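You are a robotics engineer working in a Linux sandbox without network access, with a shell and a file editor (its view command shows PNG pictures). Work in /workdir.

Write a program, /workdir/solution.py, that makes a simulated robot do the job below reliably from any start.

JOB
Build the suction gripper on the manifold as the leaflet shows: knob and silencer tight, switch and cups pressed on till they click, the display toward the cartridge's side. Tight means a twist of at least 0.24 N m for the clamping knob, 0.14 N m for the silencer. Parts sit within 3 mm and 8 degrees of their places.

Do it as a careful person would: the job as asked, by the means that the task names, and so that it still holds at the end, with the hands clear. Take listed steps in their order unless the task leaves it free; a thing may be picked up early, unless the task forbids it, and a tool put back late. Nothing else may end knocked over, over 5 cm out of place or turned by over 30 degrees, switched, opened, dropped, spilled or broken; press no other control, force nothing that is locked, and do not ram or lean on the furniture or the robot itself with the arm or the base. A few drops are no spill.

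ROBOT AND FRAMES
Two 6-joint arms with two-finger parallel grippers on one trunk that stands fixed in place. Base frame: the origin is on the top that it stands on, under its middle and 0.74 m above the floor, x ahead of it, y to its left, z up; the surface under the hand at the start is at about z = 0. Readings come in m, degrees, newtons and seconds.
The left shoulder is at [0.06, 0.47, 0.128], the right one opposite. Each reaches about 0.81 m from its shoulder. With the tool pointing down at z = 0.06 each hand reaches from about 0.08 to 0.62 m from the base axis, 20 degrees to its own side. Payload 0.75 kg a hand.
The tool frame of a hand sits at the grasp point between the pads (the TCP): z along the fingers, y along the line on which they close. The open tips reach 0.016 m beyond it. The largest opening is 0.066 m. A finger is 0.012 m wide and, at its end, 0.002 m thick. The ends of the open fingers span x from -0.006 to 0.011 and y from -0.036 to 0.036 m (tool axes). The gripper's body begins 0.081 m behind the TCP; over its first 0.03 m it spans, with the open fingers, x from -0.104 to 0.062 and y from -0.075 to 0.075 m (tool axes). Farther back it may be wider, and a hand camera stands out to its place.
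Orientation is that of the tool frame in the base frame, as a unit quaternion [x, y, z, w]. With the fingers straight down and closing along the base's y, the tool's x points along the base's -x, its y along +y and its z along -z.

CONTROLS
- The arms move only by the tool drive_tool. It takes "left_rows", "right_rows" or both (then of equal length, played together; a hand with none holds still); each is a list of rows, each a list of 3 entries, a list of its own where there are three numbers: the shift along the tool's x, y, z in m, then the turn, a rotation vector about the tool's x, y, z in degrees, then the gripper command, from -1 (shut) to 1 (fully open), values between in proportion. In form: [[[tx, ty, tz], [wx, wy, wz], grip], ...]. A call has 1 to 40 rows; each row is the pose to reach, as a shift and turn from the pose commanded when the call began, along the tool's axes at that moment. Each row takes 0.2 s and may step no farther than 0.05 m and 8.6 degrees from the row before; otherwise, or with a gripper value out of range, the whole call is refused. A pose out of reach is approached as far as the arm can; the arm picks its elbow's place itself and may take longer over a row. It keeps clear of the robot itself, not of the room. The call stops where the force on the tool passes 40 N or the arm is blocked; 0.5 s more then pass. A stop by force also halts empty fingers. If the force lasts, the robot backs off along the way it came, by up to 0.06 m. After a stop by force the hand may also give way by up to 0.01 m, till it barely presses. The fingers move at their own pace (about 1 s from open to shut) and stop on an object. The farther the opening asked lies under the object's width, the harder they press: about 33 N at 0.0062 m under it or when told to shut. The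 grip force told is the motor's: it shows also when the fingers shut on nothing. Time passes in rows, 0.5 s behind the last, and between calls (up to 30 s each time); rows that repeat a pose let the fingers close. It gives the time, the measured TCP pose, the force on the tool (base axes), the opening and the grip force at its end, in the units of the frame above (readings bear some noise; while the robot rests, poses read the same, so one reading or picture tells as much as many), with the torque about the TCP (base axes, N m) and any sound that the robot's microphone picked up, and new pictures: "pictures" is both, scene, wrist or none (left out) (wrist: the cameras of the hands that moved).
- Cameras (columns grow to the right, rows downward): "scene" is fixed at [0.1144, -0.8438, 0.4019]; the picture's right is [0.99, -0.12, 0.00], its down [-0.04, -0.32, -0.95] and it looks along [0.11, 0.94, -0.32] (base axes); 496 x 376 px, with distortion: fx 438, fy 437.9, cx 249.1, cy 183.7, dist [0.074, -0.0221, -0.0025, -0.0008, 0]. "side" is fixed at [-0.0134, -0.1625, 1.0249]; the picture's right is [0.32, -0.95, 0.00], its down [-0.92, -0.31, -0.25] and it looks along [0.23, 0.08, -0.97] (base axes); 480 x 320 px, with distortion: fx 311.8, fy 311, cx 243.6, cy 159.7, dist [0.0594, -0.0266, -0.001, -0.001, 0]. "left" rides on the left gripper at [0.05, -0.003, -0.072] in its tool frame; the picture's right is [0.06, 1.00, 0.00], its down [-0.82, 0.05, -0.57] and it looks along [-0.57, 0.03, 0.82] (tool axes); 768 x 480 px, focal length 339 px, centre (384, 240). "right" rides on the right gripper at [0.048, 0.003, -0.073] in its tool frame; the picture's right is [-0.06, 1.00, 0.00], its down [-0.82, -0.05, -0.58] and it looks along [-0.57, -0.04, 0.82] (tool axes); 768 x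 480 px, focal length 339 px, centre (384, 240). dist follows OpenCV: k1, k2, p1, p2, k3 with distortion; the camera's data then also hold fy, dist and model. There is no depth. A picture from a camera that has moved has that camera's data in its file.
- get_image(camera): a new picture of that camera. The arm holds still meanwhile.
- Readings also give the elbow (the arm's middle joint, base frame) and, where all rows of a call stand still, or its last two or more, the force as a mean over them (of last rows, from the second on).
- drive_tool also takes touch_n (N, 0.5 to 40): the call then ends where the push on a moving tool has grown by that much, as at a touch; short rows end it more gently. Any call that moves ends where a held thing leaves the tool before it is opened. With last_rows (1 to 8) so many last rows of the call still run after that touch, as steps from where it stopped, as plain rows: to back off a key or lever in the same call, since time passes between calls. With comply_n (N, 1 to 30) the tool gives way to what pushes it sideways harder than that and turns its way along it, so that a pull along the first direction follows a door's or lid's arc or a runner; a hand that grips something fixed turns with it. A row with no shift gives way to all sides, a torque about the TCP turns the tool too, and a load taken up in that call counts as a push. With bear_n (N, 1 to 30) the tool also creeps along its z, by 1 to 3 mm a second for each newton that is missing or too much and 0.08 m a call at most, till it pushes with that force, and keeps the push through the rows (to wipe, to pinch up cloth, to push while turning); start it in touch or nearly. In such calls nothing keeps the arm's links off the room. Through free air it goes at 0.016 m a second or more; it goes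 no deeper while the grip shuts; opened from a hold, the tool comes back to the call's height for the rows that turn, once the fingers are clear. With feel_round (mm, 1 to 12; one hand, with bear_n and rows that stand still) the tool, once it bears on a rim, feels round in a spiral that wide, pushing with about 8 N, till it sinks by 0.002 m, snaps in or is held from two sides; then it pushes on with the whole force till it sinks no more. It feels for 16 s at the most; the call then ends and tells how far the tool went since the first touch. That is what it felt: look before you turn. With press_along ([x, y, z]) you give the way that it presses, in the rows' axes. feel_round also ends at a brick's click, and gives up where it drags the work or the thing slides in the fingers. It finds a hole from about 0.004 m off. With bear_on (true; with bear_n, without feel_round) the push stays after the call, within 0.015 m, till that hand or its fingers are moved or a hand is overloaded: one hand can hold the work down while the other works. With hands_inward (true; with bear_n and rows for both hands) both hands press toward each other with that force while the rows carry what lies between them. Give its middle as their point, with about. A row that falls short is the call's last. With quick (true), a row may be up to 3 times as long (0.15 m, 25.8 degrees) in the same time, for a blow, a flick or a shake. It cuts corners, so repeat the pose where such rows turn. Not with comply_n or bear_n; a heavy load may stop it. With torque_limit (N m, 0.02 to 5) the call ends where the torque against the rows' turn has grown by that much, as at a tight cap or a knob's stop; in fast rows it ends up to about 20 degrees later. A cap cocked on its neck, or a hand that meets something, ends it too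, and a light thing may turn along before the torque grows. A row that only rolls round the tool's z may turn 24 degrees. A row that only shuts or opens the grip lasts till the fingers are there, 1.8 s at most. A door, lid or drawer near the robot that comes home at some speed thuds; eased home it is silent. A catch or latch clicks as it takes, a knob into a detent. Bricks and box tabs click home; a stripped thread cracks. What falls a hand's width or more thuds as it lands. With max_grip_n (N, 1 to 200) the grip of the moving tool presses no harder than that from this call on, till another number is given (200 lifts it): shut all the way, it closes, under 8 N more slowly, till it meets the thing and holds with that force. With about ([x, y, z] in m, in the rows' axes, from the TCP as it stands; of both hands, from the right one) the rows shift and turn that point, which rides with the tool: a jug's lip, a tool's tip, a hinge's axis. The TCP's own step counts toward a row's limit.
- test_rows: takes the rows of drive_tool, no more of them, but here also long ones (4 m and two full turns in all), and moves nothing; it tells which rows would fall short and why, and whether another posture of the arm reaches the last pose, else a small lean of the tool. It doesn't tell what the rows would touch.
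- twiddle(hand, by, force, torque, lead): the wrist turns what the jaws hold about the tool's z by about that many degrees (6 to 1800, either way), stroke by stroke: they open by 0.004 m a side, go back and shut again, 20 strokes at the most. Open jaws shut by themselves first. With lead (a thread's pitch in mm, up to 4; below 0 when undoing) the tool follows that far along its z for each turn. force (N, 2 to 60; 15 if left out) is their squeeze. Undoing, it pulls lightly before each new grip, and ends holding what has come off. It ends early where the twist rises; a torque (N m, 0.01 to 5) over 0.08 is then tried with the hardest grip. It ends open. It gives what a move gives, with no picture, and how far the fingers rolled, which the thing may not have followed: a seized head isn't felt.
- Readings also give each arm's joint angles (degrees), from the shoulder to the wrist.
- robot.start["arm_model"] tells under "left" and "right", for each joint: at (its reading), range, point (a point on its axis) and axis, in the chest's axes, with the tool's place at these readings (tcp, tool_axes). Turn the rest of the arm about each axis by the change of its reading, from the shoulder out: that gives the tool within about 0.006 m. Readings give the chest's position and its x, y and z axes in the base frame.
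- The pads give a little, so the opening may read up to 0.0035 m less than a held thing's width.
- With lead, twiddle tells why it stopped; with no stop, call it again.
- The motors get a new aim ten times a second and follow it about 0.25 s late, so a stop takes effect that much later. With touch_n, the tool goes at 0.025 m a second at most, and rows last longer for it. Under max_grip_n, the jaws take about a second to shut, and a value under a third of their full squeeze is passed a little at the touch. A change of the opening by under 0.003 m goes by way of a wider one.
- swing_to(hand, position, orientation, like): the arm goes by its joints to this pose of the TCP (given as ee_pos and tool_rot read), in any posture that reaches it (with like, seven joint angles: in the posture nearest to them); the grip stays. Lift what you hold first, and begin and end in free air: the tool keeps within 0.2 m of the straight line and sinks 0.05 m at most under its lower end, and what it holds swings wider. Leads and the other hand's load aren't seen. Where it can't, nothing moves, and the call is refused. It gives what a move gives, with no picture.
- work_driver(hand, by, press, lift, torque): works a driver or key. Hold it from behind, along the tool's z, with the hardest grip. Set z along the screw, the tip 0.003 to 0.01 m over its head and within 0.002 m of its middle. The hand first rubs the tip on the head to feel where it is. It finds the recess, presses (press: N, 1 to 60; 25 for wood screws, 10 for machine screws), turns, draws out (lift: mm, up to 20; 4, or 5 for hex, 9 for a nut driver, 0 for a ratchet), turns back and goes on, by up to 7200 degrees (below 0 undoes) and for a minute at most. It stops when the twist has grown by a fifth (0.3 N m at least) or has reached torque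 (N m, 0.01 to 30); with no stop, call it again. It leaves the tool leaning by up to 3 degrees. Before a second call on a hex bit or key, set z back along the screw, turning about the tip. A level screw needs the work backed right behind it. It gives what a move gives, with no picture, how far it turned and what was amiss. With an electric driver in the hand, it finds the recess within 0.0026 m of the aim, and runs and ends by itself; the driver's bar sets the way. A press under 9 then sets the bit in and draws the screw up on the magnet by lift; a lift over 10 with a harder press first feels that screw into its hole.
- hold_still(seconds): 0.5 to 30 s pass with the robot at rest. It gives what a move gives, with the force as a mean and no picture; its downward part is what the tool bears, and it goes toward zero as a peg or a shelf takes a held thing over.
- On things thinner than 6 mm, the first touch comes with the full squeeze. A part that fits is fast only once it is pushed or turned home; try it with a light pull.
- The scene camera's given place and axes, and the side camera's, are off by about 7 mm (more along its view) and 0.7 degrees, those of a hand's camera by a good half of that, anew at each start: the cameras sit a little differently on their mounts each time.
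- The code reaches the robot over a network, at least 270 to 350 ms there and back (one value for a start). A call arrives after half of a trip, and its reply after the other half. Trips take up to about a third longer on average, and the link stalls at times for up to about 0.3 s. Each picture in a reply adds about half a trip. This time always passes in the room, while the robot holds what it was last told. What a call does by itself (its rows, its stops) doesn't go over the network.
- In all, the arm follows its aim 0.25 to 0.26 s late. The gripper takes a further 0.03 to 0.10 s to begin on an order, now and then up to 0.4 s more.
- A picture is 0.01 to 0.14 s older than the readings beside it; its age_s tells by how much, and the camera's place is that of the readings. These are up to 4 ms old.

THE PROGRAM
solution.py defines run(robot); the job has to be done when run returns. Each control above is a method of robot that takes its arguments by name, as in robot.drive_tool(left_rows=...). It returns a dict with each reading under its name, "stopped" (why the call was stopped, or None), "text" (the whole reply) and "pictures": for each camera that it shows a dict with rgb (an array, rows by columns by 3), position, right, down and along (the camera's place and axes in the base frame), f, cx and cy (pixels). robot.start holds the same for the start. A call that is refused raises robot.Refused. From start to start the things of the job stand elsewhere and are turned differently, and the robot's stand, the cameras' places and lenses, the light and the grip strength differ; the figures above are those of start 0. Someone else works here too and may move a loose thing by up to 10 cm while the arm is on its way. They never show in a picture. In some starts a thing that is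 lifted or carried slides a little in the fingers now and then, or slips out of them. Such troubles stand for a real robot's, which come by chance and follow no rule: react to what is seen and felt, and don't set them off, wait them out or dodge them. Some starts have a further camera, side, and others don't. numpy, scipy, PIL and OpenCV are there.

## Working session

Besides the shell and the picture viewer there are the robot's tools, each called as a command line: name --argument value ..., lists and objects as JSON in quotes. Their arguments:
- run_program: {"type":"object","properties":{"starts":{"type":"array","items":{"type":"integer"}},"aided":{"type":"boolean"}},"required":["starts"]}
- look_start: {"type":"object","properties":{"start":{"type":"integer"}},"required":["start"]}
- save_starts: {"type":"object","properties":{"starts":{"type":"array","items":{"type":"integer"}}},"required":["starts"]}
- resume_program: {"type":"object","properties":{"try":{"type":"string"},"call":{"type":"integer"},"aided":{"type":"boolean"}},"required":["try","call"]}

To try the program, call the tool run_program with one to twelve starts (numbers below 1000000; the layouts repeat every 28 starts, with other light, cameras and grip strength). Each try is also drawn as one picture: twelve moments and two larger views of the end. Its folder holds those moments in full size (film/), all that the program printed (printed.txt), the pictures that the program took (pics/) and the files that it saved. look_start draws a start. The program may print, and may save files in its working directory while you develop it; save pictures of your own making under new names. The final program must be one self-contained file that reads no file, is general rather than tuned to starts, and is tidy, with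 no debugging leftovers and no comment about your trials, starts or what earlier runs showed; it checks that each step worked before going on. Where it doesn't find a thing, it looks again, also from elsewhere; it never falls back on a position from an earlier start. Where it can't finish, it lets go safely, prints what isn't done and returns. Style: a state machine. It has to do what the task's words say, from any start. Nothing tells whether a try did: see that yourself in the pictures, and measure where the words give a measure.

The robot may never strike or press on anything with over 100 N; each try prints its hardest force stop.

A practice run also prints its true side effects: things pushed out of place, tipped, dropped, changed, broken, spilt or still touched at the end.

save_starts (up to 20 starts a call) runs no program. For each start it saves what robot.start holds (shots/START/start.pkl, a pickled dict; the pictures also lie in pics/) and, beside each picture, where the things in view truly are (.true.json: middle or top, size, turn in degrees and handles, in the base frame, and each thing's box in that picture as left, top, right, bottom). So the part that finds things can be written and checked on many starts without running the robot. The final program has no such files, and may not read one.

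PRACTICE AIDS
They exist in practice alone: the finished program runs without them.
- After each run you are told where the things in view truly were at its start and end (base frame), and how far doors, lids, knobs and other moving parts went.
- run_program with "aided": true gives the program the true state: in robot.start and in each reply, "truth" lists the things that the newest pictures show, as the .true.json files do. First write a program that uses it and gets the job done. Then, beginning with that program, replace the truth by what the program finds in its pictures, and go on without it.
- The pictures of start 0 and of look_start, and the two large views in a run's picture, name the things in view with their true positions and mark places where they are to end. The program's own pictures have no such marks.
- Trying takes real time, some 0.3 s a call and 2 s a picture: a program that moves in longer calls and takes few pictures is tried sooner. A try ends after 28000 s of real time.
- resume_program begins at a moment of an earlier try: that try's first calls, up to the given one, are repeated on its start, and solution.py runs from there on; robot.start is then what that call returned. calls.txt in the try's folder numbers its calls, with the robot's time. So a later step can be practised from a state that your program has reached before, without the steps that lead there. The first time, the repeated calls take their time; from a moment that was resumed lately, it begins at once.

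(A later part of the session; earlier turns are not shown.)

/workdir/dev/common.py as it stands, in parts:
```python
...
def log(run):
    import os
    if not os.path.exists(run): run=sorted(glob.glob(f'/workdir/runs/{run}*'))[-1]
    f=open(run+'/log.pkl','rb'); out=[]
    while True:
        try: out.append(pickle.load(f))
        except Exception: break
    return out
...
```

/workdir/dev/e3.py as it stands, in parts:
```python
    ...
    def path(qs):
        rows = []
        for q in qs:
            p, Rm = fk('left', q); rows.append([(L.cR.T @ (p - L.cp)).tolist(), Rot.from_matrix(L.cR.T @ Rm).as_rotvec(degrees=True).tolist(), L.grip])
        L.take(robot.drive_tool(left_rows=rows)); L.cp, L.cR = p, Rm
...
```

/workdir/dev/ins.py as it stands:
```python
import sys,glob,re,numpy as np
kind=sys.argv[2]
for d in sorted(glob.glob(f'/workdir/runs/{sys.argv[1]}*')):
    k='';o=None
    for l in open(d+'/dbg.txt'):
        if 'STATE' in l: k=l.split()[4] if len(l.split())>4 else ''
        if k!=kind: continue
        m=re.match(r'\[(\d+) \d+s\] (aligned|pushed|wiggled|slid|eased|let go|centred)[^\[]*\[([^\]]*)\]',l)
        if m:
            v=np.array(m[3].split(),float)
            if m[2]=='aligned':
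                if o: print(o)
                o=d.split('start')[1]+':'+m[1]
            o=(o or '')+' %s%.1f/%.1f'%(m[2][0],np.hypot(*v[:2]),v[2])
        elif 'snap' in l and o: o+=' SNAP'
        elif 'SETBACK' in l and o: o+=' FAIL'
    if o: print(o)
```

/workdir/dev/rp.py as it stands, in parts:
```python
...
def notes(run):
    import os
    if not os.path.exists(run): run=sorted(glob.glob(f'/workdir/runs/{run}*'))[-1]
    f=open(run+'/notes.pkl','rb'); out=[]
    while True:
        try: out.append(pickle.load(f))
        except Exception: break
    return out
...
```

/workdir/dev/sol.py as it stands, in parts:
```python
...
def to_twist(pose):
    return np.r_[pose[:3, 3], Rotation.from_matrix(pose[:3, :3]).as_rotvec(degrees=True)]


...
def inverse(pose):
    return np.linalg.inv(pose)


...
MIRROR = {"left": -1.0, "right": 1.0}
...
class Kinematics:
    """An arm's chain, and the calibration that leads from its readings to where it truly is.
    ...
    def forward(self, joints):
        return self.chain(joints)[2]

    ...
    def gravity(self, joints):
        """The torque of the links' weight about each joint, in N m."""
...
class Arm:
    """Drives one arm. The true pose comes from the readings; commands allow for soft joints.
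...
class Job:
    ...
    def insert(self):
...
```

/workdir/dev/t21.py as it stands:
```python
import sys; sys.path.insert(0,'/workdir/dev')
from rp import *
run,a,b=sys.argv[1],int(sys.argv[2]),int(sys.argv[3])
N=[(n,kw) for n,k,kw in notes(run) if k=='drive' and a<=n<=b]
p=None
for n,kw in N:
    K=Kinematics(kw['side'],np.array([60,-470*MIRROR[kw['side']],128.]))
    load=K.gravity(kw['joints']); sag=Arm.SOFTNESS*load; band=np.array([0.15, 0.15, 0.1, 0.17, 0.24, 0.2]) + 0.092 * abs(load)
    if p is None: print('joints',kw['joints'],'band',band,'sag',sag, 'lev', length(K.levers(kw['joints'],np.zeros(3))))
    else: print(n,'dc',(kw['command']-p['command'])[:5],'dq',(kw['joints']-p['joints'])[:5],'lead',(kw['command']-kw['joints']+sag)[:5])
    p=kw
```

```bash
cd /workdir/dev && python3 ins.py 015 plunger | grep : | cut -c1-150; python3 ins.py 015 cartridge| grep :; python3 ins.py 015 knob| grep :;python3 ins.py 015 silencer| grep :
```

```text
56:444 a0.5/14.8 p2.0/8.1 w1.6/3.5 p1.0/-0.3 p0.9/-2.1 p1.0/-2.1 e1.1/-2.2 l0.9/-2.3
56:470 a0.1/15.8 p0.8/8.5 w1.0/0.6 p0.6/-0.6 p0.5/-1.1 p0.7/-1.5 e0.6/-1.4 l2.7/-4.2
56:498 a0.5/14.3 p0.7/1.2 p0.9/-1.4 p0.9/-1.4 p1.0/-1.4 e0.9/-1.5 l1.4/-4.3
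56:532 a0.5/14.3 p2.3/6.2 p2.4/1.7 p2.5/-1.2 p2.5/-1.2 e2.5/-1.1 l2.5/-1.3
57:517 a0.3/16.2 p1.3/8.9 w1.5/4.0 p1.5/1.0 p1.5/-1.1 p1.4/-1.2 e1.2/-1.2 l0.7/-1.4
57:544 a0.1/13.0 p1.6/2.9 p1.4/-1.1 p1.6/-1.2 p1.4/-1.3 e1.4/-1.2 l1.5/-4.4
57:580 a0.5/14.1 p1.7/10.0 w1.9/6.4 p1.8/1.6 p1.7/0.3 p1.8/0.2 e1.9/0.3 l3.2/0.5
57:609 a0.3/14.6 p0.9/8.7 w0.4/4.1 p1.0/0.5 p0.6/-1.0 p0.7/-1.2 e0.9/-1.1 l0.9/-2.4
58:379 a0.4/15.0 p1.2/3.8 p1.0/-1.6 p1.1/-1.7 p1.1/-1.7 e1.0/-1.7 l1.0/-1.7
58:409 a0.3/14.0 p2.0/9.2 w2.7/8.1 w3.3/6.4 p2.7/3.6 p2.5/-1.3 p2.4/-1.6 e2.4/-1.6 l3.4/-1.8
58:439 a0.4/13.6 p2.4/5.8 p2.6/-0.4 p2.5/-0.5 p2.3/-0.6 e2.5/-0.5 l1.7/-4.3
58:464 a0.6/14.4 p0.9/-0.2 p0.7/-0.3 p0.5/-0.7 p0.3/-1.1 e0.2/-1.1 l2.5/-7.5
59:574 a0.5/16.0 p2.1/-0.2 p2.3/-1.9 p2.4/-2.0 p2.4/-2.1 e2.3/-2.0 l1.2/-5.7
59:610 a0.5/13.9 p2.7/10.7 w5.0/9.1 w4.5/8.2 w3.6/4.2 p3.3/4.6 p3.2/1.8 p2.4/-2.1 e2.2/-2.2 l2.3/-2.1
59:650 a0.5/13.1 p0.4/9.3 w1.2/5.6 p1.1/2.0 p1.2/-2.0 p1.2/-2.3 e1.2/-2.0 l1.4/-2.9
59:680 a0.3/13.2 p2.1/10.3 w4.1/10.4 w4.3/8.4 w5.1/5.2 p4.9/1.6 p4.6/-0.8 p4.6/-1.3 e4.5/-1.3 l4.2/-2.6
60:373 a0.2/14.3 p0.6/5.3 p0.8/0.1 p0.5/-2.4 p0.7/-2.5 e0.7/-2.5 l1.5/-2.6
60:402 a0.2/14.4 p1.2/6.7 p1.1/1.2 p1.1/-1.0 p0.9/-1.1 e0.9/-1.2 l1.6/-1.1
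60:428 a0.6/13.7 p0.8/9.4 w1.2/3.0 p1.2/-0.1 p1.1/-0.1 p1.2/-0.2 e1.1/-0.2 l1.2/-0.1
60:453 a0.4/15.6 p0.8/5.3 p0.7/1.8 p0.8/-0.4 p0.8/-0.4 e0.8/-0.4 l0.5/-0.6
61:553 a0.2/15.8 p1.5/8.1 w1.3/3.1 p1.3/2.9 p1.3/-1.9 p1.3/-2.1 e1.4/-1.9 l1.4/-2.1
61:589 a0.4/16.0 p3.7/8.9 w3.2/-0.4 p2.9/-0.5 p3.1/-0.6 p3.1/-0.5 e3.1/-0.5 l2.9/-0.1
61:624 a0.5/17.4 p1.4/-0.9 p2.0/-0.9 p1.9/-1.0 p1.9/-1.2 e1.9/-1.2 l3.6/-11.9
61:652 a0.5/14.0 p1.7/9.3 w0.7/4.2 p1.2/3.0 p0.8/-0.5 p0.8/-0.5 e0.8/-0.4 l0.5/-0.6
62:403 a0.5/13.4 p1.8/6.5 p1.5/1.1 p1.5/-0.9 p1.4/-1.6 e1.4/-1.5 l1.2/-1.5
62:432 a0.5/15.0 p0.1/3.3 p0.2/-0.3 p0.2/-0.4 p0.4/-0.4 e0.3/-0.3 l1.6/-5.8
62:464 a0.5/14.0 p0.8/11.3 w2.3/8.2 w0.6/3.7 p0.6/1.0 p0.5/-0.3 p0.5/-0.3 e0.5/-0.2 l0.8/-0.7
62:496 a0.7/14.3 p2.0/8.2 w2.6/5.5 p2.0/2.6 p2.0/-0.9 p2.0/-1.2 e1.9/-1.2 l0.9/-1.3
63:463 a0.2/13.2 p0.3/9.8 w2.0/5.9 p1.0/2.0 p0.6/-0.8 p0.5/-1.0 e0.6/-0.9 l0.3/-0.8
63:490 a0.4/13.6 p0.6/4.1 p0.7/0.6 p0.4/-1.1 p0.4/-1.1 e0.4/-1.1 l0.4/-1.4
63:516 a0.3/15.9 p1.3/5.8 p2.1/0.4 p1.0/-3.9 p1.1/-3.9 e1.1/-3.9 l1.3/-4.8
63:546 a0.6/16.1 p1.8/9.1 w2.6/6.1 p2.2/2.6 p1.6/-0.8 p1.7/-0.8 e1.7/-0.8 l1.3/-0.8
64:441 a0.6/14.8 p0.0/2.9 p0.3/-0.6 p0.2/-1.7 p0.2/-1.8 e0.2/-1.7 l0.2/-1.7
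64:472 a0.4/14.5 p2.9/9.9 w3.5/4.6 p2.7/-0.1 p2.8/-0.5 p2.8/-0.5 e2.8/-0.5 l2.9/-0.5
64:499 a0.5/14.8 p0.0/1.6 p0.1/-1.0 p0.2/-1.1 p0.1/-1.2 e0.1/-1.2 l2.3/-5.5
64:525 a0.3/13.8 p1.6/7.5 w2.3/6.2 p2.5/1.7 p2.8/-2.0 p2.7/-3.1 e2.8/-3.0 l2.8/-2.8
65:403 a0.7/15.8 p1.0/9.1 w1.1/5.4 p0.7/2.5 p0.6/-1.3 p0.6/-1.4 e0.7/-1.2 l0.5/-1.5
65:437 a0.6/16.6 p0.8/7.6 w0.1/-1.0 p0.2/-1.1 p0.3/-1.2 p0.2/-1.2 e0.1/-1.1 l2.6/-5.1
65:463 a0.2/14.6 p0.1/5.0 p0.6/-0.4 p0.7/-0.8 p0.8/-0.9 e0.8/-0.8 l0.6/-1.1
65:490 a0.5/14.6 p2.4/10.6 w2.1/1.9 p2.0/1.5 p1.6/-0.0 p1.6/-0.1 e1.7/0.1 l1.6/0.0
67:483 a0.3/15.6 p2.6/9.8 w3.1/4.7 p2.8/1.6 p2.5/-0.6 p2.6/-0.7 e2.6/-0.7 l1.9/-0.3
67:515 a0.1/14.3 p0.8/1.1 p1.1/-0.8 p1.1/-0.9 p0.9/-1.0 e1.0/-0.8 l1.0/-0.7
67:540 a0.5/14.5 p1.2/9.1 w1.2/2.4 p1.3/1.6 p1.1/-0.9 p1.1/-1.0 e1.1/-0.9 l2.3/-0.5
67:579 a0.5/16.0 p0.8/6.3 p0.8/1.5 p0.7/-0.2 p0.6/-0.3 e0.6/-0.2 l0.4/-0.4
56:123 a0.3/53.4 p0.3/45.5 s1.0/34.7 s1.0/21.5 s1.0/10.4 s1.2/-0.1 p1.0/-2.2 p0.6/-2.2 e1.5/-2.0 l1.7/-4.0
57:165 a0.3/53.0 p0.4/43.8 s0.2/31.9 s0.1/20.5 s0.3/8.5 s0.4/2.6 p0.9/0.2 p1.1/0.1 e1.0/0.1 l1.0/-2.8
58:144 a0.5/53.2 p1.6/48.0 w1.2/46.6 w1.0/41.7 s0.9/32.6 s0.8/19.5 s1.0/7.7 s1.2/0.9 p0.8/-0.2 p0.5/-1.1 e0.9/-1.2 l1.1/-0.8
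59:168 a0.6/53.4 p1.2/44.7 s1.0/32.7 s0.8/20.7 s0.9/7.5 s0.6/0.1 p0.5/-2.0 p0.5/-2.0 e0.6/-2.0 l1.0/-1.6
60:131 a0.3/53.2 p0.2/42.5 s0.2/33.2 s0.1/18.9 s0.2/12.1 s0.4/2.5 p0.7/2.5 p0.7/2.5 e0.7/2.5 l0.6/2.6
61:148 a0.8/51.9 p5.6/49.2 w6.8/49.3 w7.3/49.4 w0.6/38.2 s0.4/31.2 s0.6/19.7 s0.4/5.4 s0.7/-0.5 p0.5/-0.7 p0.4/-0.8 e0.6/-0.8 l1.3/0.0
62:146 a0.5/52.9 p1.0/46.2 s1.2/31.5 s1.3/19.2 s1.2/7.3 s1.1/-0.5 p1.0/-0.6 p0.9/-0.6 e0.9/-0.6 l1.6/-0.8
63:207 a0.4/53.6 p0.1/45.7 s0.9/37.4 s0.7/26.4 s0.8/13.0 s0.7/4.2 s0.8/-1.1 p0.7/-1.2 p0.5/-1.1 e0.5/-1.2 l4.1/-8.3
64:173 a0.7/52.1 p1.1/45.8 s0.9/33.7 s1.0/20.7 s0.9/11.3 s0.9/1.4 p0.1/-0.9 p0.2/-0.9 e0.8/-0.8 l0.7/-0.8
65:141 a0.4/53.9 p0.9/47.9 w1.6/47.6 w0.6/41.8 s0.7/33.2 s0.6/21.6 s0.5/11.1 s0.4/0.3 p0.5/0.2 p0.5/0.1 e0.7/0.2 l1.2/-4.3
66:210 a0.4/53.3 p2.5/48.5 w1.6/47.1 w1.3/46.8 w0.5/41.5 s0.8/29.4 s0.4/23.9 s0.6/10.6 s0.5/-0.2 p0.3/-0.8 p0.4/-0.8 e0.3/-0.8 l0.2/-4.6
67:148 a0.3/53.3 p0.3/46.1 s1.0/31.6 s0.6/19.7 s0.8/8.6 s0.6/1.1 p0.7/-0.7 p0.6/-0.6 e0.8/-0.6 l3.5/-3.6
56:187 a0.1/9.0 p0.5/5.1 w0.5/5.0 l1.9/3.0
57:268 a0.2/10.6 p1.9/5.1 w2.0/5.0 l1.0/1.7
58:204 a0.4/11.2 p1.2/4.7 w1.1/4.6 l0.7/1.6
59:227 a0.4/9.2 p1.4/4.8 w1.4/4.8 l1.2/-2.9
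60:194 a0.6/12.5 p1.0/5.0 w1.0/4.8 l0.7/-1.2
61:209 a0.2/11.1 p1.9/5.3 w2.3/5.1 l2.4/-3.7
62:207 a0.7/10.2 p1.1/4.8 w1.1/4.8 FAIL
63:265 a0.4/10.8 p1.5/5.1 w1.5/4.9 l1.3/3.3
64:234 a0.2/9.2 p1.5/5.2 w1.4/5.1 l1.2/3.4
65:202 a0.4/9.9 p1.4/6.0 w1.3/6.0 l1.5/1.6
66:287 a0.7/10.3 p0.6/5.5 w0.5/5.5 l0.7/0.8
67:231 a0.4/8.9 p1.9/6.3 w4.1/6.1 l0.3/1.5
56:288 a0.2/9.4 p0.6/5.5 w0.8/5.5 l1.3/2.0
57:372 a0.4/11.7 p0.3/6.3 w0.4/6.3 l2.0/-0.4
58:279 a0.3/11.1 p1.8/5.6 w1.9/5.5 l0.4/1.9
59:445 a0.5/11.2 p0.4/5.2 w0.6/5.1 l1.9/4.5
60:271 a0.1/13.2 p2.1/6.4 w2.1/6.4 l1.1/0.8
61:386 a0.7/11.2 p0.3/5.1 w0.5/5.0 l1.2/0.8
62:282 a0.2/12.1 p1.5/6.8 w2.0/5.6 l0.8/-0.3
63:349 a0.5/9.9 p2.1/8.0 w4.4/6.5 l1.5/1.9
64:335 a0.5/11.1 p1.1/6.3 w1.1/6.2 l0.9/0.8
65:288 a0.2/14.1 p1.1/6.8 w1.1/6.8 l2.0/4.1
67:351 a0.7/12.0 p1.1/9.2 w3.1/9.3 l2.9/6.3
```

```bash
cd /workdir/dev && p(){ awk -F'[][ ]' -v a=$2 -v b=$3 '$2>=a && $2<=b' ../runs/$1/dbg.txt | cut -c1-330; }; p 015_start61 499 510; python3 t21.py 015_start61 503 510; p 015_start62 255 258;  python3 t21.py 015_start62 255 258; grep -h TIGHT ../runs/015*/dbg.txt | cut -c1-150; grep "STATE tighten silencer" ../runs/015*/dbg.txt
```

```text
[499 978s]   steer [ 0.26  0.28 -5.62] [-1.  1. -1.  1.  1.]
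[500 980s]   steer [-2.41  1.09 -5.39] [-1.  1. -1.  1.  1.]
[501 981s]   steer [ -4.09   2.49 -12.42] [ 0.18  1.   -1.    1.    1.  ]
[502 982s]   steer [ 0.36 -1.62 -1.59] [ 1.  1. -1.  1.  1.]
[503 983s]   steer [ 3.48 -4.92 -0.87] [ 1.  1. -1.  1.  1.]
[504 984s]   steer [ -5.84   6.2  -13.63] [ 1.  1. -1.  1.  1.]
[505 985s]   steer [ -9.17  12.13 -23.27] [ 1.  1. -1.  1.  1.]
[506 987s]   steer [-19.21  19.43 -32.33] [-1.  1. -1.  1.  1.]
[507 988s]   steer [-23.42  24.24 -43.33] [ 0.06 -1.   -1.    1.    1.  ]
[508 989s]   steer [-26.38  27.84 -57.5 ] [ 0.4 -1.  -1.   1.   1. ]
[509 990s]    >> drive_tool left hand out of reach, approached as far as the arm can: row 1 (row 1: the arm is stretched; short by 0.011 m and 2.0 degrees)
[509 990s] SETBACK the left arm stopped short
[509 990s] STATE recover switch
[509 990s] STATE carry switch
joints [ 49.88  51.67  33.    -2.81  99.22 -40.5 ] band [0.15 0.96 0.42 0.17 0.24 0.2 ] sag [ 0.    1.36  0.41  0.   -0.01  0.  ] lev [9.73 9.75 5.8  3.44 3.49 0.  ]
504 dc [ 0.06  1.12 -4.68  0.    0.  ] dq [ 0.06  1.1  -4.73 -0.08  0.16] lead [ 0.41 -1.57  3.96 -0.02 -2.25]
505 dc [ 0.02  0.01 -1.7   0.    0.  ] dq [ 0.15  1.36 -4.54 -0.01  1.54] lead [ 0.28 -2.9   6.8  -0.01 -3.78]
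506 dc [-0.4   0.97 -4.34  0.    0.  ] dq [-0.28  0.68 -3.04  0.01 -0.94] lead [ 0.16 -2.61  5.5  -0.01 -2.82]
507 dc [ 0.16  0.35 -2.57  0.    0.  ] dq [ 0.03 -0.12 -1.8  -0.09 -0.39] lead [ 0.29 -2.14  4.73  0.08 -2.41]
508 dc [ 0.05 -0.12 -1.79  0.    0.  ] dq [ 0.03  1.62 -5.89 -0.02  2.2 ] lead [ 0.31 -3.89  8.82  0.1  -4.6 ]
509 dc [ 0.04  1.61 -5.8   0.    0.  ] dq [ 0.09  0.2  -0.5  -0.   -0.81] lead [ 0.26 -2.48  3.53  0.1  -3.78]
510 dc [ -0.25 -11.46  18.08  -0.12 -10.9 ] dq [ -0.01 -13.26  22.22  -0.   -15.39] lead [ 0.02 -0.75 -0.59 -0.01  0.75]
[255 562s]   roll 2.5 -97.7 [381.81  49.86  97.36] T 0.38 F [-1.3  1.6  1. ] 33.8
[256 563s]   roll 2.5 -95.5 [381.81  49.86  97.36] T 0.46 F [ 2.7 -3.3  2.5] 33.8
[256 563s] TIGHT knob [0.   0.18 0.18 0.26 0.3  0.38 0.46] 7
[256 563s] STATE release knob
[257 565s]    >> drive_tool left hand out of reach, approached as far as the arm can: row 1 (row 1: the arm can't take that pose from this posture; short by 0.0 m and 3.0 degrees)
[257 565s] SETBACK the left arm stopped short
[257 565s] STATE recover knob
joints [52.51 37.09 59.4   0.2  83.3  95.3 ] band [0.15 0.88 0.42 0.17 0.24 0.2 ] sag [ 0.    1.22  0.41  0.03 -0.    0.  ] lev [9.2  9.22 6.62 3.46 3.49 0.  ]
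258 dc [-0.07 -0.03  0.07  0.18 -0.08] dq [-0.   -0.02  0.05  0.   -0.03] lead [ 0.01  0.03 -0.07 -0.03  0.06]
[231 521s] TIGHT knob [0.   0.14 0.25 0.28 0.34 0.44] 7
[333 724s] TIGHT silencer [0.   0.13 0.21 0.24 0.3  0.3 ] 7
[321 683s] TIGHT knob [0.   0.2  0.19 0.26 0.29 0.4  0.46] 7
[424 887s] TIGHT silencer [0.   0.2  0.21 0.21 0.26 0.26 0.28 0.29] 7
[253 563s] TIGHT knob [0.   0.18 0.1  0.26 0.2  0.23 0.28 0.34 0.35 0.42] 7
[331 722s] TIGHT silencer [0.   0.21 0.2  0.26 0.22 0.25 0.26 0.28 0.35] 7
[402 771s] TIGHT knob [0.   0.15 0.21 0.18 0.25 0.3  0.3  0.33 0.45] 16
[497 968s] TIGHT silencer [0.   0.1  0.22 0.24 0.22 0.24 0.28 0.22 0.25 0.34] 7
[248 553s] TIGHT knob [0.   0.18 0.16 0.24 0.31 0.3  0.4  0.47] 7
[318 710s] TIGHT silencer [0.   0.11 0.24 0.24 0.24 0.26 0.28 0.28 0.44] 7
[352 697s] TIGHT knob [0.   0.2  0.21 0.22 0.28 0.31 0.35 0.38 0.44] 17
[442 874s] TIGHT silencer [0.   0.21 0.19 0.21 0.25 0.29 0.27] 7
[256 563s] TIGHT knob [0.   0.18 0.18 0.26 0.3  0.38 0.46] 7
[342 732s] TIGHT silencer [0.   0.09 0.15 0.25 0.25 0.3  0.24 0.28 0.37] 7
[324 680s] TIGHT knob [0.   0.15 0.19 0.26 0.21 0.25 0.12 0.23 0.28 0.31 0.41 0.45] 7
[405 846s] TIGHT silencer [0.   0.13 0.26 0.25 0.25 0.27 0.28 0.31] 8
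[287 592s] TIGHT knob [0.   0.21 0.28 0.3  0.33 0.47] 7
[385 788s] TIGHT silencer [0.   0.22 0.2  0.24 0.24 0.25 0.29 0.33] 7
[254 538s] TIGHT knob [0.   0.15 0.27 0.34 0.38 0.4 ] 7
[344 704s] TIGHT silencer [0.   0.24 0.21 0.23 0.22 0.26 0.25 0.33] 7
[336 738s] TIGHT knob [0.   0.13 0.16 0.22 0.19 0.3  0.34 0.34 0.38 0.38] 7
[313 669s] TIGHT knob [0.   0.17 0.25 0.23 0.26 0.31 0.39 0.38] 10
[419 865s] TIGHT silencer [0.   0.24 0.21 0.26 0.28 0.27 0.26 0.28 0.34] 8
../runs/015_start56/dbg.txt:[326 716s] STATE tighten silencer
../runs/015_start57/dbg.txt:[415 877s] STATE tighten silencer
../runs/015_start58/dbg.txt:[321 711s] STATE tighten silencer
../runs/015_start59/dbg.txt:[486 956s] STATE tighten silencer
../runs/015_start60/dbg.txt:[308 698s] STATE tighten silencer
../runs/015_start61/dbg.txt:[434 865s] STATE tighten silencer
../runs/015_start62/dbg.txt:[332 721s] STATE tighten silencer
../runs/015_start63/dbg.txt:[396 836s] STATE tighten silencer
../runs/015_start64/dbg.txt:[376 779s] STATE tighten silencer
../runs/015_start65/dbg.txt:[335 694s] STATE tighten silencer
../runs/015_start67/dbg.txt:[409 853s] STATE tighten silencer
```

```bash
cd /workdir/dev && p(){ awk -F'[][ ]' -v a=$2 -v b=$3 '$2>=a && $2<=b' ../runs/$1/dbg.txt | cut -c1-200; }; p 015_start61 484 499; python3 t21.py 015_start61 484 503; python3 - <<'EOF'
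import sys; sys.path.insert(0,'/workdir/dev')
from rp import *
L=log('015_start61')
for n in range(492,502):
    kw=L[n][2]; print(n,L[n][1],len(kw.get('left_rows',[])),np.array(kw['left_rows'][-1][0])*1000,np.array(kw['left_rows'][-1][1]),[l for l in L[n][3]['text'].split('\n') if not l.startswith(('left_','right','chest','time'))])
EOF
```

```text
[484 956s] gripped 26.9 28.0
[485 957s] held 0.9 79 [-0.3   0.21 -0.84  0.17 -0.86 -0.14] slid 0.75 0.84 [-1.95 -0.11  1.05  0.1   3.28 -0.13] open 26.9
[485 957s]   truth switch [-0.4  1.7  0.3] yaw -30.0 tilt 0 mine 1.3
[485 957s] STATE carry switch
[487 964s] STATE align switch
[488 965s] held 0.87 79 [ 0.1  -0.02 -0.45  0.17  0.46  0.38] slid 0.1 0.19 [ 5.03 -1.75  2.19  0.31 15.27 -0.38] open 26.9
[488 965s]   truth switch [0.3 1.5 1.2] yaw -90.0 tilt 1 mine 0.58
[488 965s] base 0.96 57 [-0.11 -0.79 -0.2  -0.02  0.12  0.07]
[489 967s]   steer [-2.73  0.78  1.89] [ 1. -1.  1.  1. -1.]
[490 968s]   steer [-1.02  0.3  -2.62] [ 1.   -1.   -0.96  1.    1.  ]
[491 969s]   steer [-0.55  0.7  -8.84] [ 1. -1. -1.  1.  1.]
[492 970s]   steer [-1.49  1.62 -5.6 ] [ 1.    0.52 -1.    1.    1.  ]
[493 972s]   steer [-0.9   0.85 -6.14] [ 1.    0.52 -1.    1.    1.  ]
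[494 973s]   steer [-1.15  1.19 -6.82] [ 1.    0.52 -1.    1.    1.  ]
[495 974s]   steer [0.52 2.51 3.72] [ 1.  1. -1.  1.  1.]
[496 975s]   steer [0.2  2.8  0.11] [-0.21  1.   -1.    1.    1.  ]
[497 976s]   steer [ 0.16  0.59 -4.25] [-1.  1. -1.  1.  1.]
[498 977s] held 0.84 79 [-0.04  0.03  0.03  0.03  0.13 -0.24] slid 0.19 0.19 [ 4.26 -1.34  3.84  0.18 14.79  0.21] open 26.9
[498 977s]   truth switch [-0.2  1.4  0.6] yaw -89.0 tilt 2 mine 1.57
[498 977s] base 0.92 50 [ 0.02 -0.69  0.01 -0.16  0.13  0.07]
[498 977s]   steer [ 0.16  0.77 -7.5 ] [-1.  1. -1.  1.  1.]
[499 978s]   steer [ 0.26  0.28 -5.62] [-1.  1. -1.  1.  1.]
joints [ 80.77  19.12 102.69  -2.71  57.48  49.7 ] band [0.15 0.7  0.38 0.18 0.24 0.2 ] sag [ 0.    0.93  0.36  0.03  0.02 -0.  ] lev [7.19 7.38 7.69 2.94 3.49 0.  ]
485 dc [0. 0. 0. 0. 0.] dq [0. 0. 0. 0. 0.] lead [ 0.57  0.1   1.05 -0.33 -0.71]
486 dc [-0.41 -3.08 -3.33  0.14  5.14] dq [-0.07 -1.63 -2.58 -0.09  4.92] lead [ 0.24 -1.36  0.32 -0.1  -0.5 ]
487 dc [-30.96  29.68 -62.72  -0.5   33.06] dq [-31.24  30.41 -66.31  -0.61  34.69] lead [ 0.51 -1.68  3.95 -0.02 -2.12]
488 dc [0. 0. 0. 0. 0.] dq [-0.01 -0.01  0.21 -0.   -0.09] lead [ 0.52 -1.67  3.75 -0.02 -2.03]
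489 dc [ 0.25 -0.71  4.71  0.53 -4.39] dq [ 0.47 -0.06  5.99  0.32 -5.14] lead [ 0.3  -2.32  2.47  0.19 -1.28]
490 dc [ 0.14  0.   -0.83  0.    1.09] dq [ 0.06 -0.51  0.1   0.09  0.41] lead [ 0.38 -1.81  1.54  0.1  -0.6 ]
491 dc [ 0.    0.   -0.32  0.    0.  ] dq [-0.02 -0.01 -1.17  0.19  1.04] lead [ 0.4  -1.8   2.4  -0.09 -1.64]
492 dc [0.   1.42 0.   0.   0.  ] dq [ 0.03 -0.03  0.67 -0.09 -0.92] lead [ 0.36 -0.36  1.73 -0.   -0.72]
493 dc [ 0.    0.   -0.15  0.    0.  ] dq [-0.01  0.32 -0.69 -0.    0.8 ] lead [ 0.37 -0.67  2.27 -0.   -1.52]
494 dc [ 0.   0.  -0.3  0.   0.2] dq [ 0.03  0.1  -0.31 -0.09  0.18] lead [ 0.34 -0.77  2.28  0.09 -1.51]
495 dc [0.   1.16 0.   0.   0.  ] dq [ 0.22  0.92  0.3   0.01 -0.51] lead [ 0.12 -0.52  1.98  0.08 -1.01]
496 dc [-0.18  0.   -1.61  0.    1.3 ] dq [-0.01  0.48 -1.59 -0.    1.22] lead [-0.05 -1.    1.96  0.08 -0.94]
497 dc [-0.19  0.    0.    0.    0.68] dq [-0.19  0.1  -1.    0.1   1.3 ] lead [-0.04 -1.09  2.96 -0.02 -1.56]
498 dc [0. 0. 0. 0. 0.] dq [-0.    0.05 -0.1   0.    0.07] lead [-0.04 -1.14  3.06 -0.02 -1.63]
499 dc [-0.05  0.62  0.    0.    0.  ] dq [-0.02  0.24 -0.08 -0.01  0.07] lead [-0.07 -0.76  3.13 -0.01 -1.7 ]
500 dc [ 0.    0.   -1.25  0.    0.22] dq [-0.14  0.58 -1.06 -0.02  0.24] lead [ 0.07 -1.33  2.95  0.   -1.72]
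501 dc [ 0.18  0.   -1.09  0.    0.77] dq [-0.04 -0.   -1.37  0.02  0.64] lead [ 0.29 -1.33  3.22 -0.02 -1.59]
502 dc [0.11 1.34 0.   0.   1.43] dq [ 0.07  1.45 -0.6  -0.01  1.67] lead [ 0.33 -1.43  3.82 -0.   -1.84]
503 dc [0.07 0.   0.   0.   0.86] dq [-0.02  0.17 -0.1   0.09  1.13] lead [ 0.41 -1.6   3.91 -0.1  -2.12]
492 drive_tool 1 [ 0.27 -1.15 13.84] [0.92 1.08 0.07] ["left joints allow a turn about the tool's z of: [130.0, -210.0]"]
493 drive_tool 1 [-0.35  0.35 -0.77] [-0.1  -0.11 -0.01] ["left joints allow a turn about the tool's z of: [130.0, -210.0]"]
494 drive_tool 1 [-0.19  0.27 -1.58] [-0.07 -0.08 -0.02] ["left joints allow a turn about the tool's z of: [130.0, -210.0]"]
495 drive_tool 1 [ 0.21 -0.93 11.34] [0.75 0.88 0.06] ["left joints allow a turn about the tool's z of: [130.0, -210.0]"]
496 drive_tool 1 [ 0.92  2.09 -8.32] [-0.2  -0.23 -0.26] ["left joints allow a turn about the tool's z of: [130.0, -210.0]"]
497 drive_tool 1 [ 3.02 -0.17  0.08] [ 0.45  0.53 -0.19] ["left joints allow a turn about the tool's z of: [130.0, -210.0]"]
498 drive_tool 1 [0. 0. 0.] [-0.  0. -0.] ["left joints allow a turn about the tool's z of: [130.0, -210.0]"]
499 drive_tool 1 [ 0.33 -0.01  6.12] [ 0.4   0.48 -0.02] ["left joints allow a turn about the tool's z of: [130.0, -210.0]"]
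500 drive_tool 1 [-2.14  2.25 -6.54] [-0.67 -0.79 -0.06] ["left joints allow a turn about the tool's z of: [130.0, -210.0]"]
501 drive_tool 1 [-1.46 -0.67 -5.78] [-0.21 -0.26  0.12] ["left joints allow a turn about the tool's z of: [130.0, -210.0]"]
```

```bash
cd /workdir/dev && cat > t37.py <<'EOF'
# mismatch between the tracked command and where the arm is, after long moves
import sys; sys.path.insert(0,'/workdir/dev')
from rp import *
for d in sorted(glob.glob(f'/workdir/runs/{sys.argv[1]}*')):
  N=notes(d)
  for side in MIRROR:
    K=Kinematics(side,np.array([60,-470*MIRROR[side],128.])); p=None; o=[]; st=''
    for n,k,kw in N:
        if k=='state': st=kw['name']
        if k!='drive' or kw['side']!=side: continue
        if p is not None and abs(kw['joints']-p['joints'])[:5].max()>3:
            load=K.gravity(kw['joints']); sag=Arm.SOFTNESS*load; band=np.array([0.15, 0.15, 0.1, 0.17, 0.24, 0.2]) + 0.092 * abs(load)
            lead=kw['command']-kw['joints']+sag; ex=lead-np.clip(lead,-band*1.2,band*1.2)
            o.append((n,st,kw['known'],to_twist(inverse(K.forward(kw['joints']))@K.forward(kw['command']+sag-kw['pull']*band)),(lead/band)[:5]))
        p=kw
    if len(sys.argv)>2:
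        for x in o:
            if int(sys.argv[2])<=x[0]<=int(sys.argv[3]): print(side,*x)
    else: print(d[-7:],side,' '.join('%d:%.1f'%(x[0],abs(x[4]).max()) for x in o if abs(x[4]).max()>2.6))
EOF
python3 t37.py 015; python3 t37.py 015_start61 340 490
```

```text
start56 left 6:4.5 17:4.3 19:3.5 21:3.2 25:3.7 81:3.4 83:3.0 112:2.9 146:3.4 240:3.0 242:3.7 244:3.1 262:2.7 342:2.9 344:2.7 347:3.8 349:3.2 351:3.0 353:2.7 358:2.8 359:3.8 367:4.3 418:3.3 422:3.3 455:6.1 521:4.1 551:3.2 552:2.7 566:5.1 625:3.8 627:3.0 656:4.4
start56 right 53:3.9 57:3.3 63:2.8 90:2.8 96:4.8 98:3.7 183:3.3 458:2.8 466:2.8
start57 left 13:4.5 71:2.7 81:3.2 125:3.2 142:3.1 181:2.6 252:2.6 256:2.7 326:4.6 346:2.6 528:3.6 645:3.3 684:2.9 690:3.6 764:3.2
start57 right 35:3.1 37:3.5 41:3.2 51:3.0 146:3.1 359:5.7 426:4.3 661:2.8 695:3.1
start58 left 25:3.0 120:3.2 418:2.8 570:3.7
start58 right 35:3.0 37:2.9 61:2.8 422:3.1 427:2.7 446:2.6 504:3.9
start59 left 6:2.7 13:3.6 100:2.9 215:3.3 404:4.5 409:2.6 509:2.8 523:2.7 524:3.4 526:3.5 551:4.2 581:3.5 624:3.4 641:3.4 710:3.1 728:2.9
start59 right 28:2.9 35:5.1 39:3.6 61:4.3 65:2.9 66:2.8 438:4.0 775:3.1 797:4.8 807:3.0 850:4.2 890:2.7 900:2.7
start60 left 13:2.9 75:2.7 122:2.8
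start60 right 37:3.1 53:2.8 513:2.9
start61 left 17:3.7 69:3.5 71:3.2 83:2.9 153:3.2 203:3.6 354:2.6 359:3.8 450:4.5 452:7.1 454:4.4 456:4.1 465:3.2 466:5.7 473:3.4 476:4.1 478:3.9 481:3.4 487:9.4 489:5.8 504:9.5 505:16.3 506:13.2 508:21.4 510:2.9 532:3.5 564:2.7 674:2.9
start61 right 37:3.7 39:2.6 57:2.6 61:4.9 63:6.1 94:2.8 103:2.8 360:3.2 371:5.6 373:3.1 444:4.8 565:2.7 576:2.7 577:4.1 600:2.9 610:3.0 631:4.8 663:2.7 702:2.8 731:3.7 749:3.0 755:5.9 756:4.3
start62 left 6:3.3 13:3.8 199:2.7 200:3.0 362:2.7 369:2.8 477:2.9 481:2.7
start62 right 3:3.1 35:4.3 37:3.0 426:4.6 439:2.7 457:3.3 535:3.2 550:4.9 560:2.8 594:3.1 597:2.8
start63 left 13:3.7 19:2.9 75:2.6 184:3.3 244:2.9 257:3.4 418:2.6 420:2.7 422:2.9 443:2.9 471:2.8 474:2.8 558:10.7 559:5.6 561:5.8 568:4.9 574:5.0 590:3.2
start63 right 175:2.7 332:2.7 334:2.7 650:3.0 660:3.6 662:2.9 686:2.8 701:2.7
start64 left 13:3.6 15:2.9 17:4.3 77:2.9 81:2.7 83:3.3 315:3.7 393:2.6 423:3.1 425:2.7 451:3.0 558:2.6
start64 right 35:3.6 292:2.9 323:2.9 390:2.7 493:3.3 495:3.0
start65 left 6:3.9 17:3.7 67:2.8 261:3.0 271:3.1 380:3.6 384:3.1 502:3.9
start65 right 28:2.9 47:3.0 63:3.7 415:2.8 419:2.6 425:5.0 474:2.7 476:3.0 478:3.2 544:5.6 546:4.7 561:4.1 577:3.5 596:3.1 636:3.1
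start66 left 67:4.1 347:2.7 351:3.3 353:2.6 356:2.7 367:2.9 402:3.4
start66 right 35:2.7 39:5.0 111:2.7 116:2.9 136:2.8 157:2.9 255:2.7 257:2.6 374:3.4 377:2.8 420:3.3 422:4.2
start67 left 6:4.4 13:3.7 71:2.6 75:2.7 193:2.8 704:3.7
start67 right 28:4.9 35:3.7 39:3.0 497:3.0 500:4.2 525:2.7 527:3.2 641:2.7
left 354 release False [ 0.41 -0.34 -1.81  0.03  0.19  1.24] [ 0.37 -0.91 -2.2   0.22  2.6 ]
left 357 reach False [ 0.86 -1.72 -3.28  0.23  0.32  0.98] [ 0.86 -0.65 -1.93  0.84  1.73]
left 359 reach True [ 1.95  2.2  -0.62  0.03 -0.4   0.01] [-3.84 -2.32  2.2   1.17 -0.21]
left 450 inspect True [ 3.47 -1.59 -1.57 -0.08 -0.34 -0.01] [ 4.49 -2.15  2.9  -1.49 -1.48]
left 452 inspect True [ 4.27  1.79 -0.83  0.24 -0.38  0.24] [ 7.12  0.6   2.63 -2.97 -1.41]
left 454 reach True [0.57 4.39 0.62 0.55 0.15 0.04] [ 3.02  0.33  4.43  1.13 -3.77]
left 456 reach True [-0.34  2.58  1.64  0.45  0.07  0.03] [ 1.43 -1.57  4.08 -0.15 -3.46]
left 464 carry True [-0.87  2.59  0.28  0.36  0.66 -0.06] [ 1.03 -2.07  2.6  -0.4  -2.52]
left 465 carry True [ 4.4   0.11  2.72 -0.09 -0.05  0.26] [ 1.41 -0.27  3.2   0.63 -2.83]
left 466 carry True [ 3.31  0.51  3.56 -0.13 -0.22  0.27] [ 3.26 -0.08  5.67 -1.61 -4.4 ]
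left 473 release True [ 2.49 -0.02  4.74 -0.24 -0.12  0.05] [ 1.85 -1.87  3.38  0.2  -2.33]
left 476 reach True [ 3.3  -0.21 -0.94 -0.01 -0.25  0.48] [ 4.13  0.27  2.39 -2.26 -1.82]
left 478 reach True [ 3.3  -0.91  0.05  0.25 -0.25  0.29] [ 3.92  0.37  2.84 -1.25 -3.51]
left 481 grasp True [ 4.25 -0.35 -0.34  0.13 -0.28  0.31] [ 2.8   0.18  3.38 -1.98 -3.36]
left 486 carry True [ 2.41 -1.16 -1.58  0.51 -0.5   0.18] [ 1.57 -1.94  0.83 -0.58 -2.06]
left 487 carry True [-1.91 -7.49  7.06  0.35  0.36  0.48] [ 3.38 -1.78  9.39 -0.11 -8.65]
left 489 align True [ 0.94 -2.62 -2.8  -0.23 -0.29  0.24] [ 2.   -2.46  5.85  1.1  -5.27]
right 360 reach True [-0.19 -4.64 -2.25 -0.12  0.27  0.47] [-3.21  1.21 -0.73  1.63  2.28]
right 362 reach True [-0.37 -0.29 -2.83 -0.01  0.17 -0.06] [-1.13  1.   -0.42  1.05  2.05]
right 364 grasp True [ 0.87  0.62 -0.63 -0.18  0.25  0.26] [-0.98  0.94  0.86  2.11  0.47]
right 370 carry True [-0.25  0.37 -0.81 -0.2   0.16  0.09] [ 0.8  -0.88 -1.76  0.95  2.55]
right 371 carry True [-1.36  3.79 -0.41 -0.21  0.12 -0.1 ] [ 1.    2.08 -5.65  0.55  5.32]
right 373 align True [-0.79  0.81  0.62 -0.22  0.4   0.17] [ 0.89  0.01 -2.52  0.41  3.14]
right 444 release False [ 0.18  3.05  0.53 -0.24 -0.02  1.53] [ 0.61 -2.3   4.72 -0.86 -4.8 ]
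right 449 inspect True [ 0.45 -0.44 -0.86  0.05 -0.1   0.2 ] [-1.24 -1.31  0.95  0.67  1.29]
```

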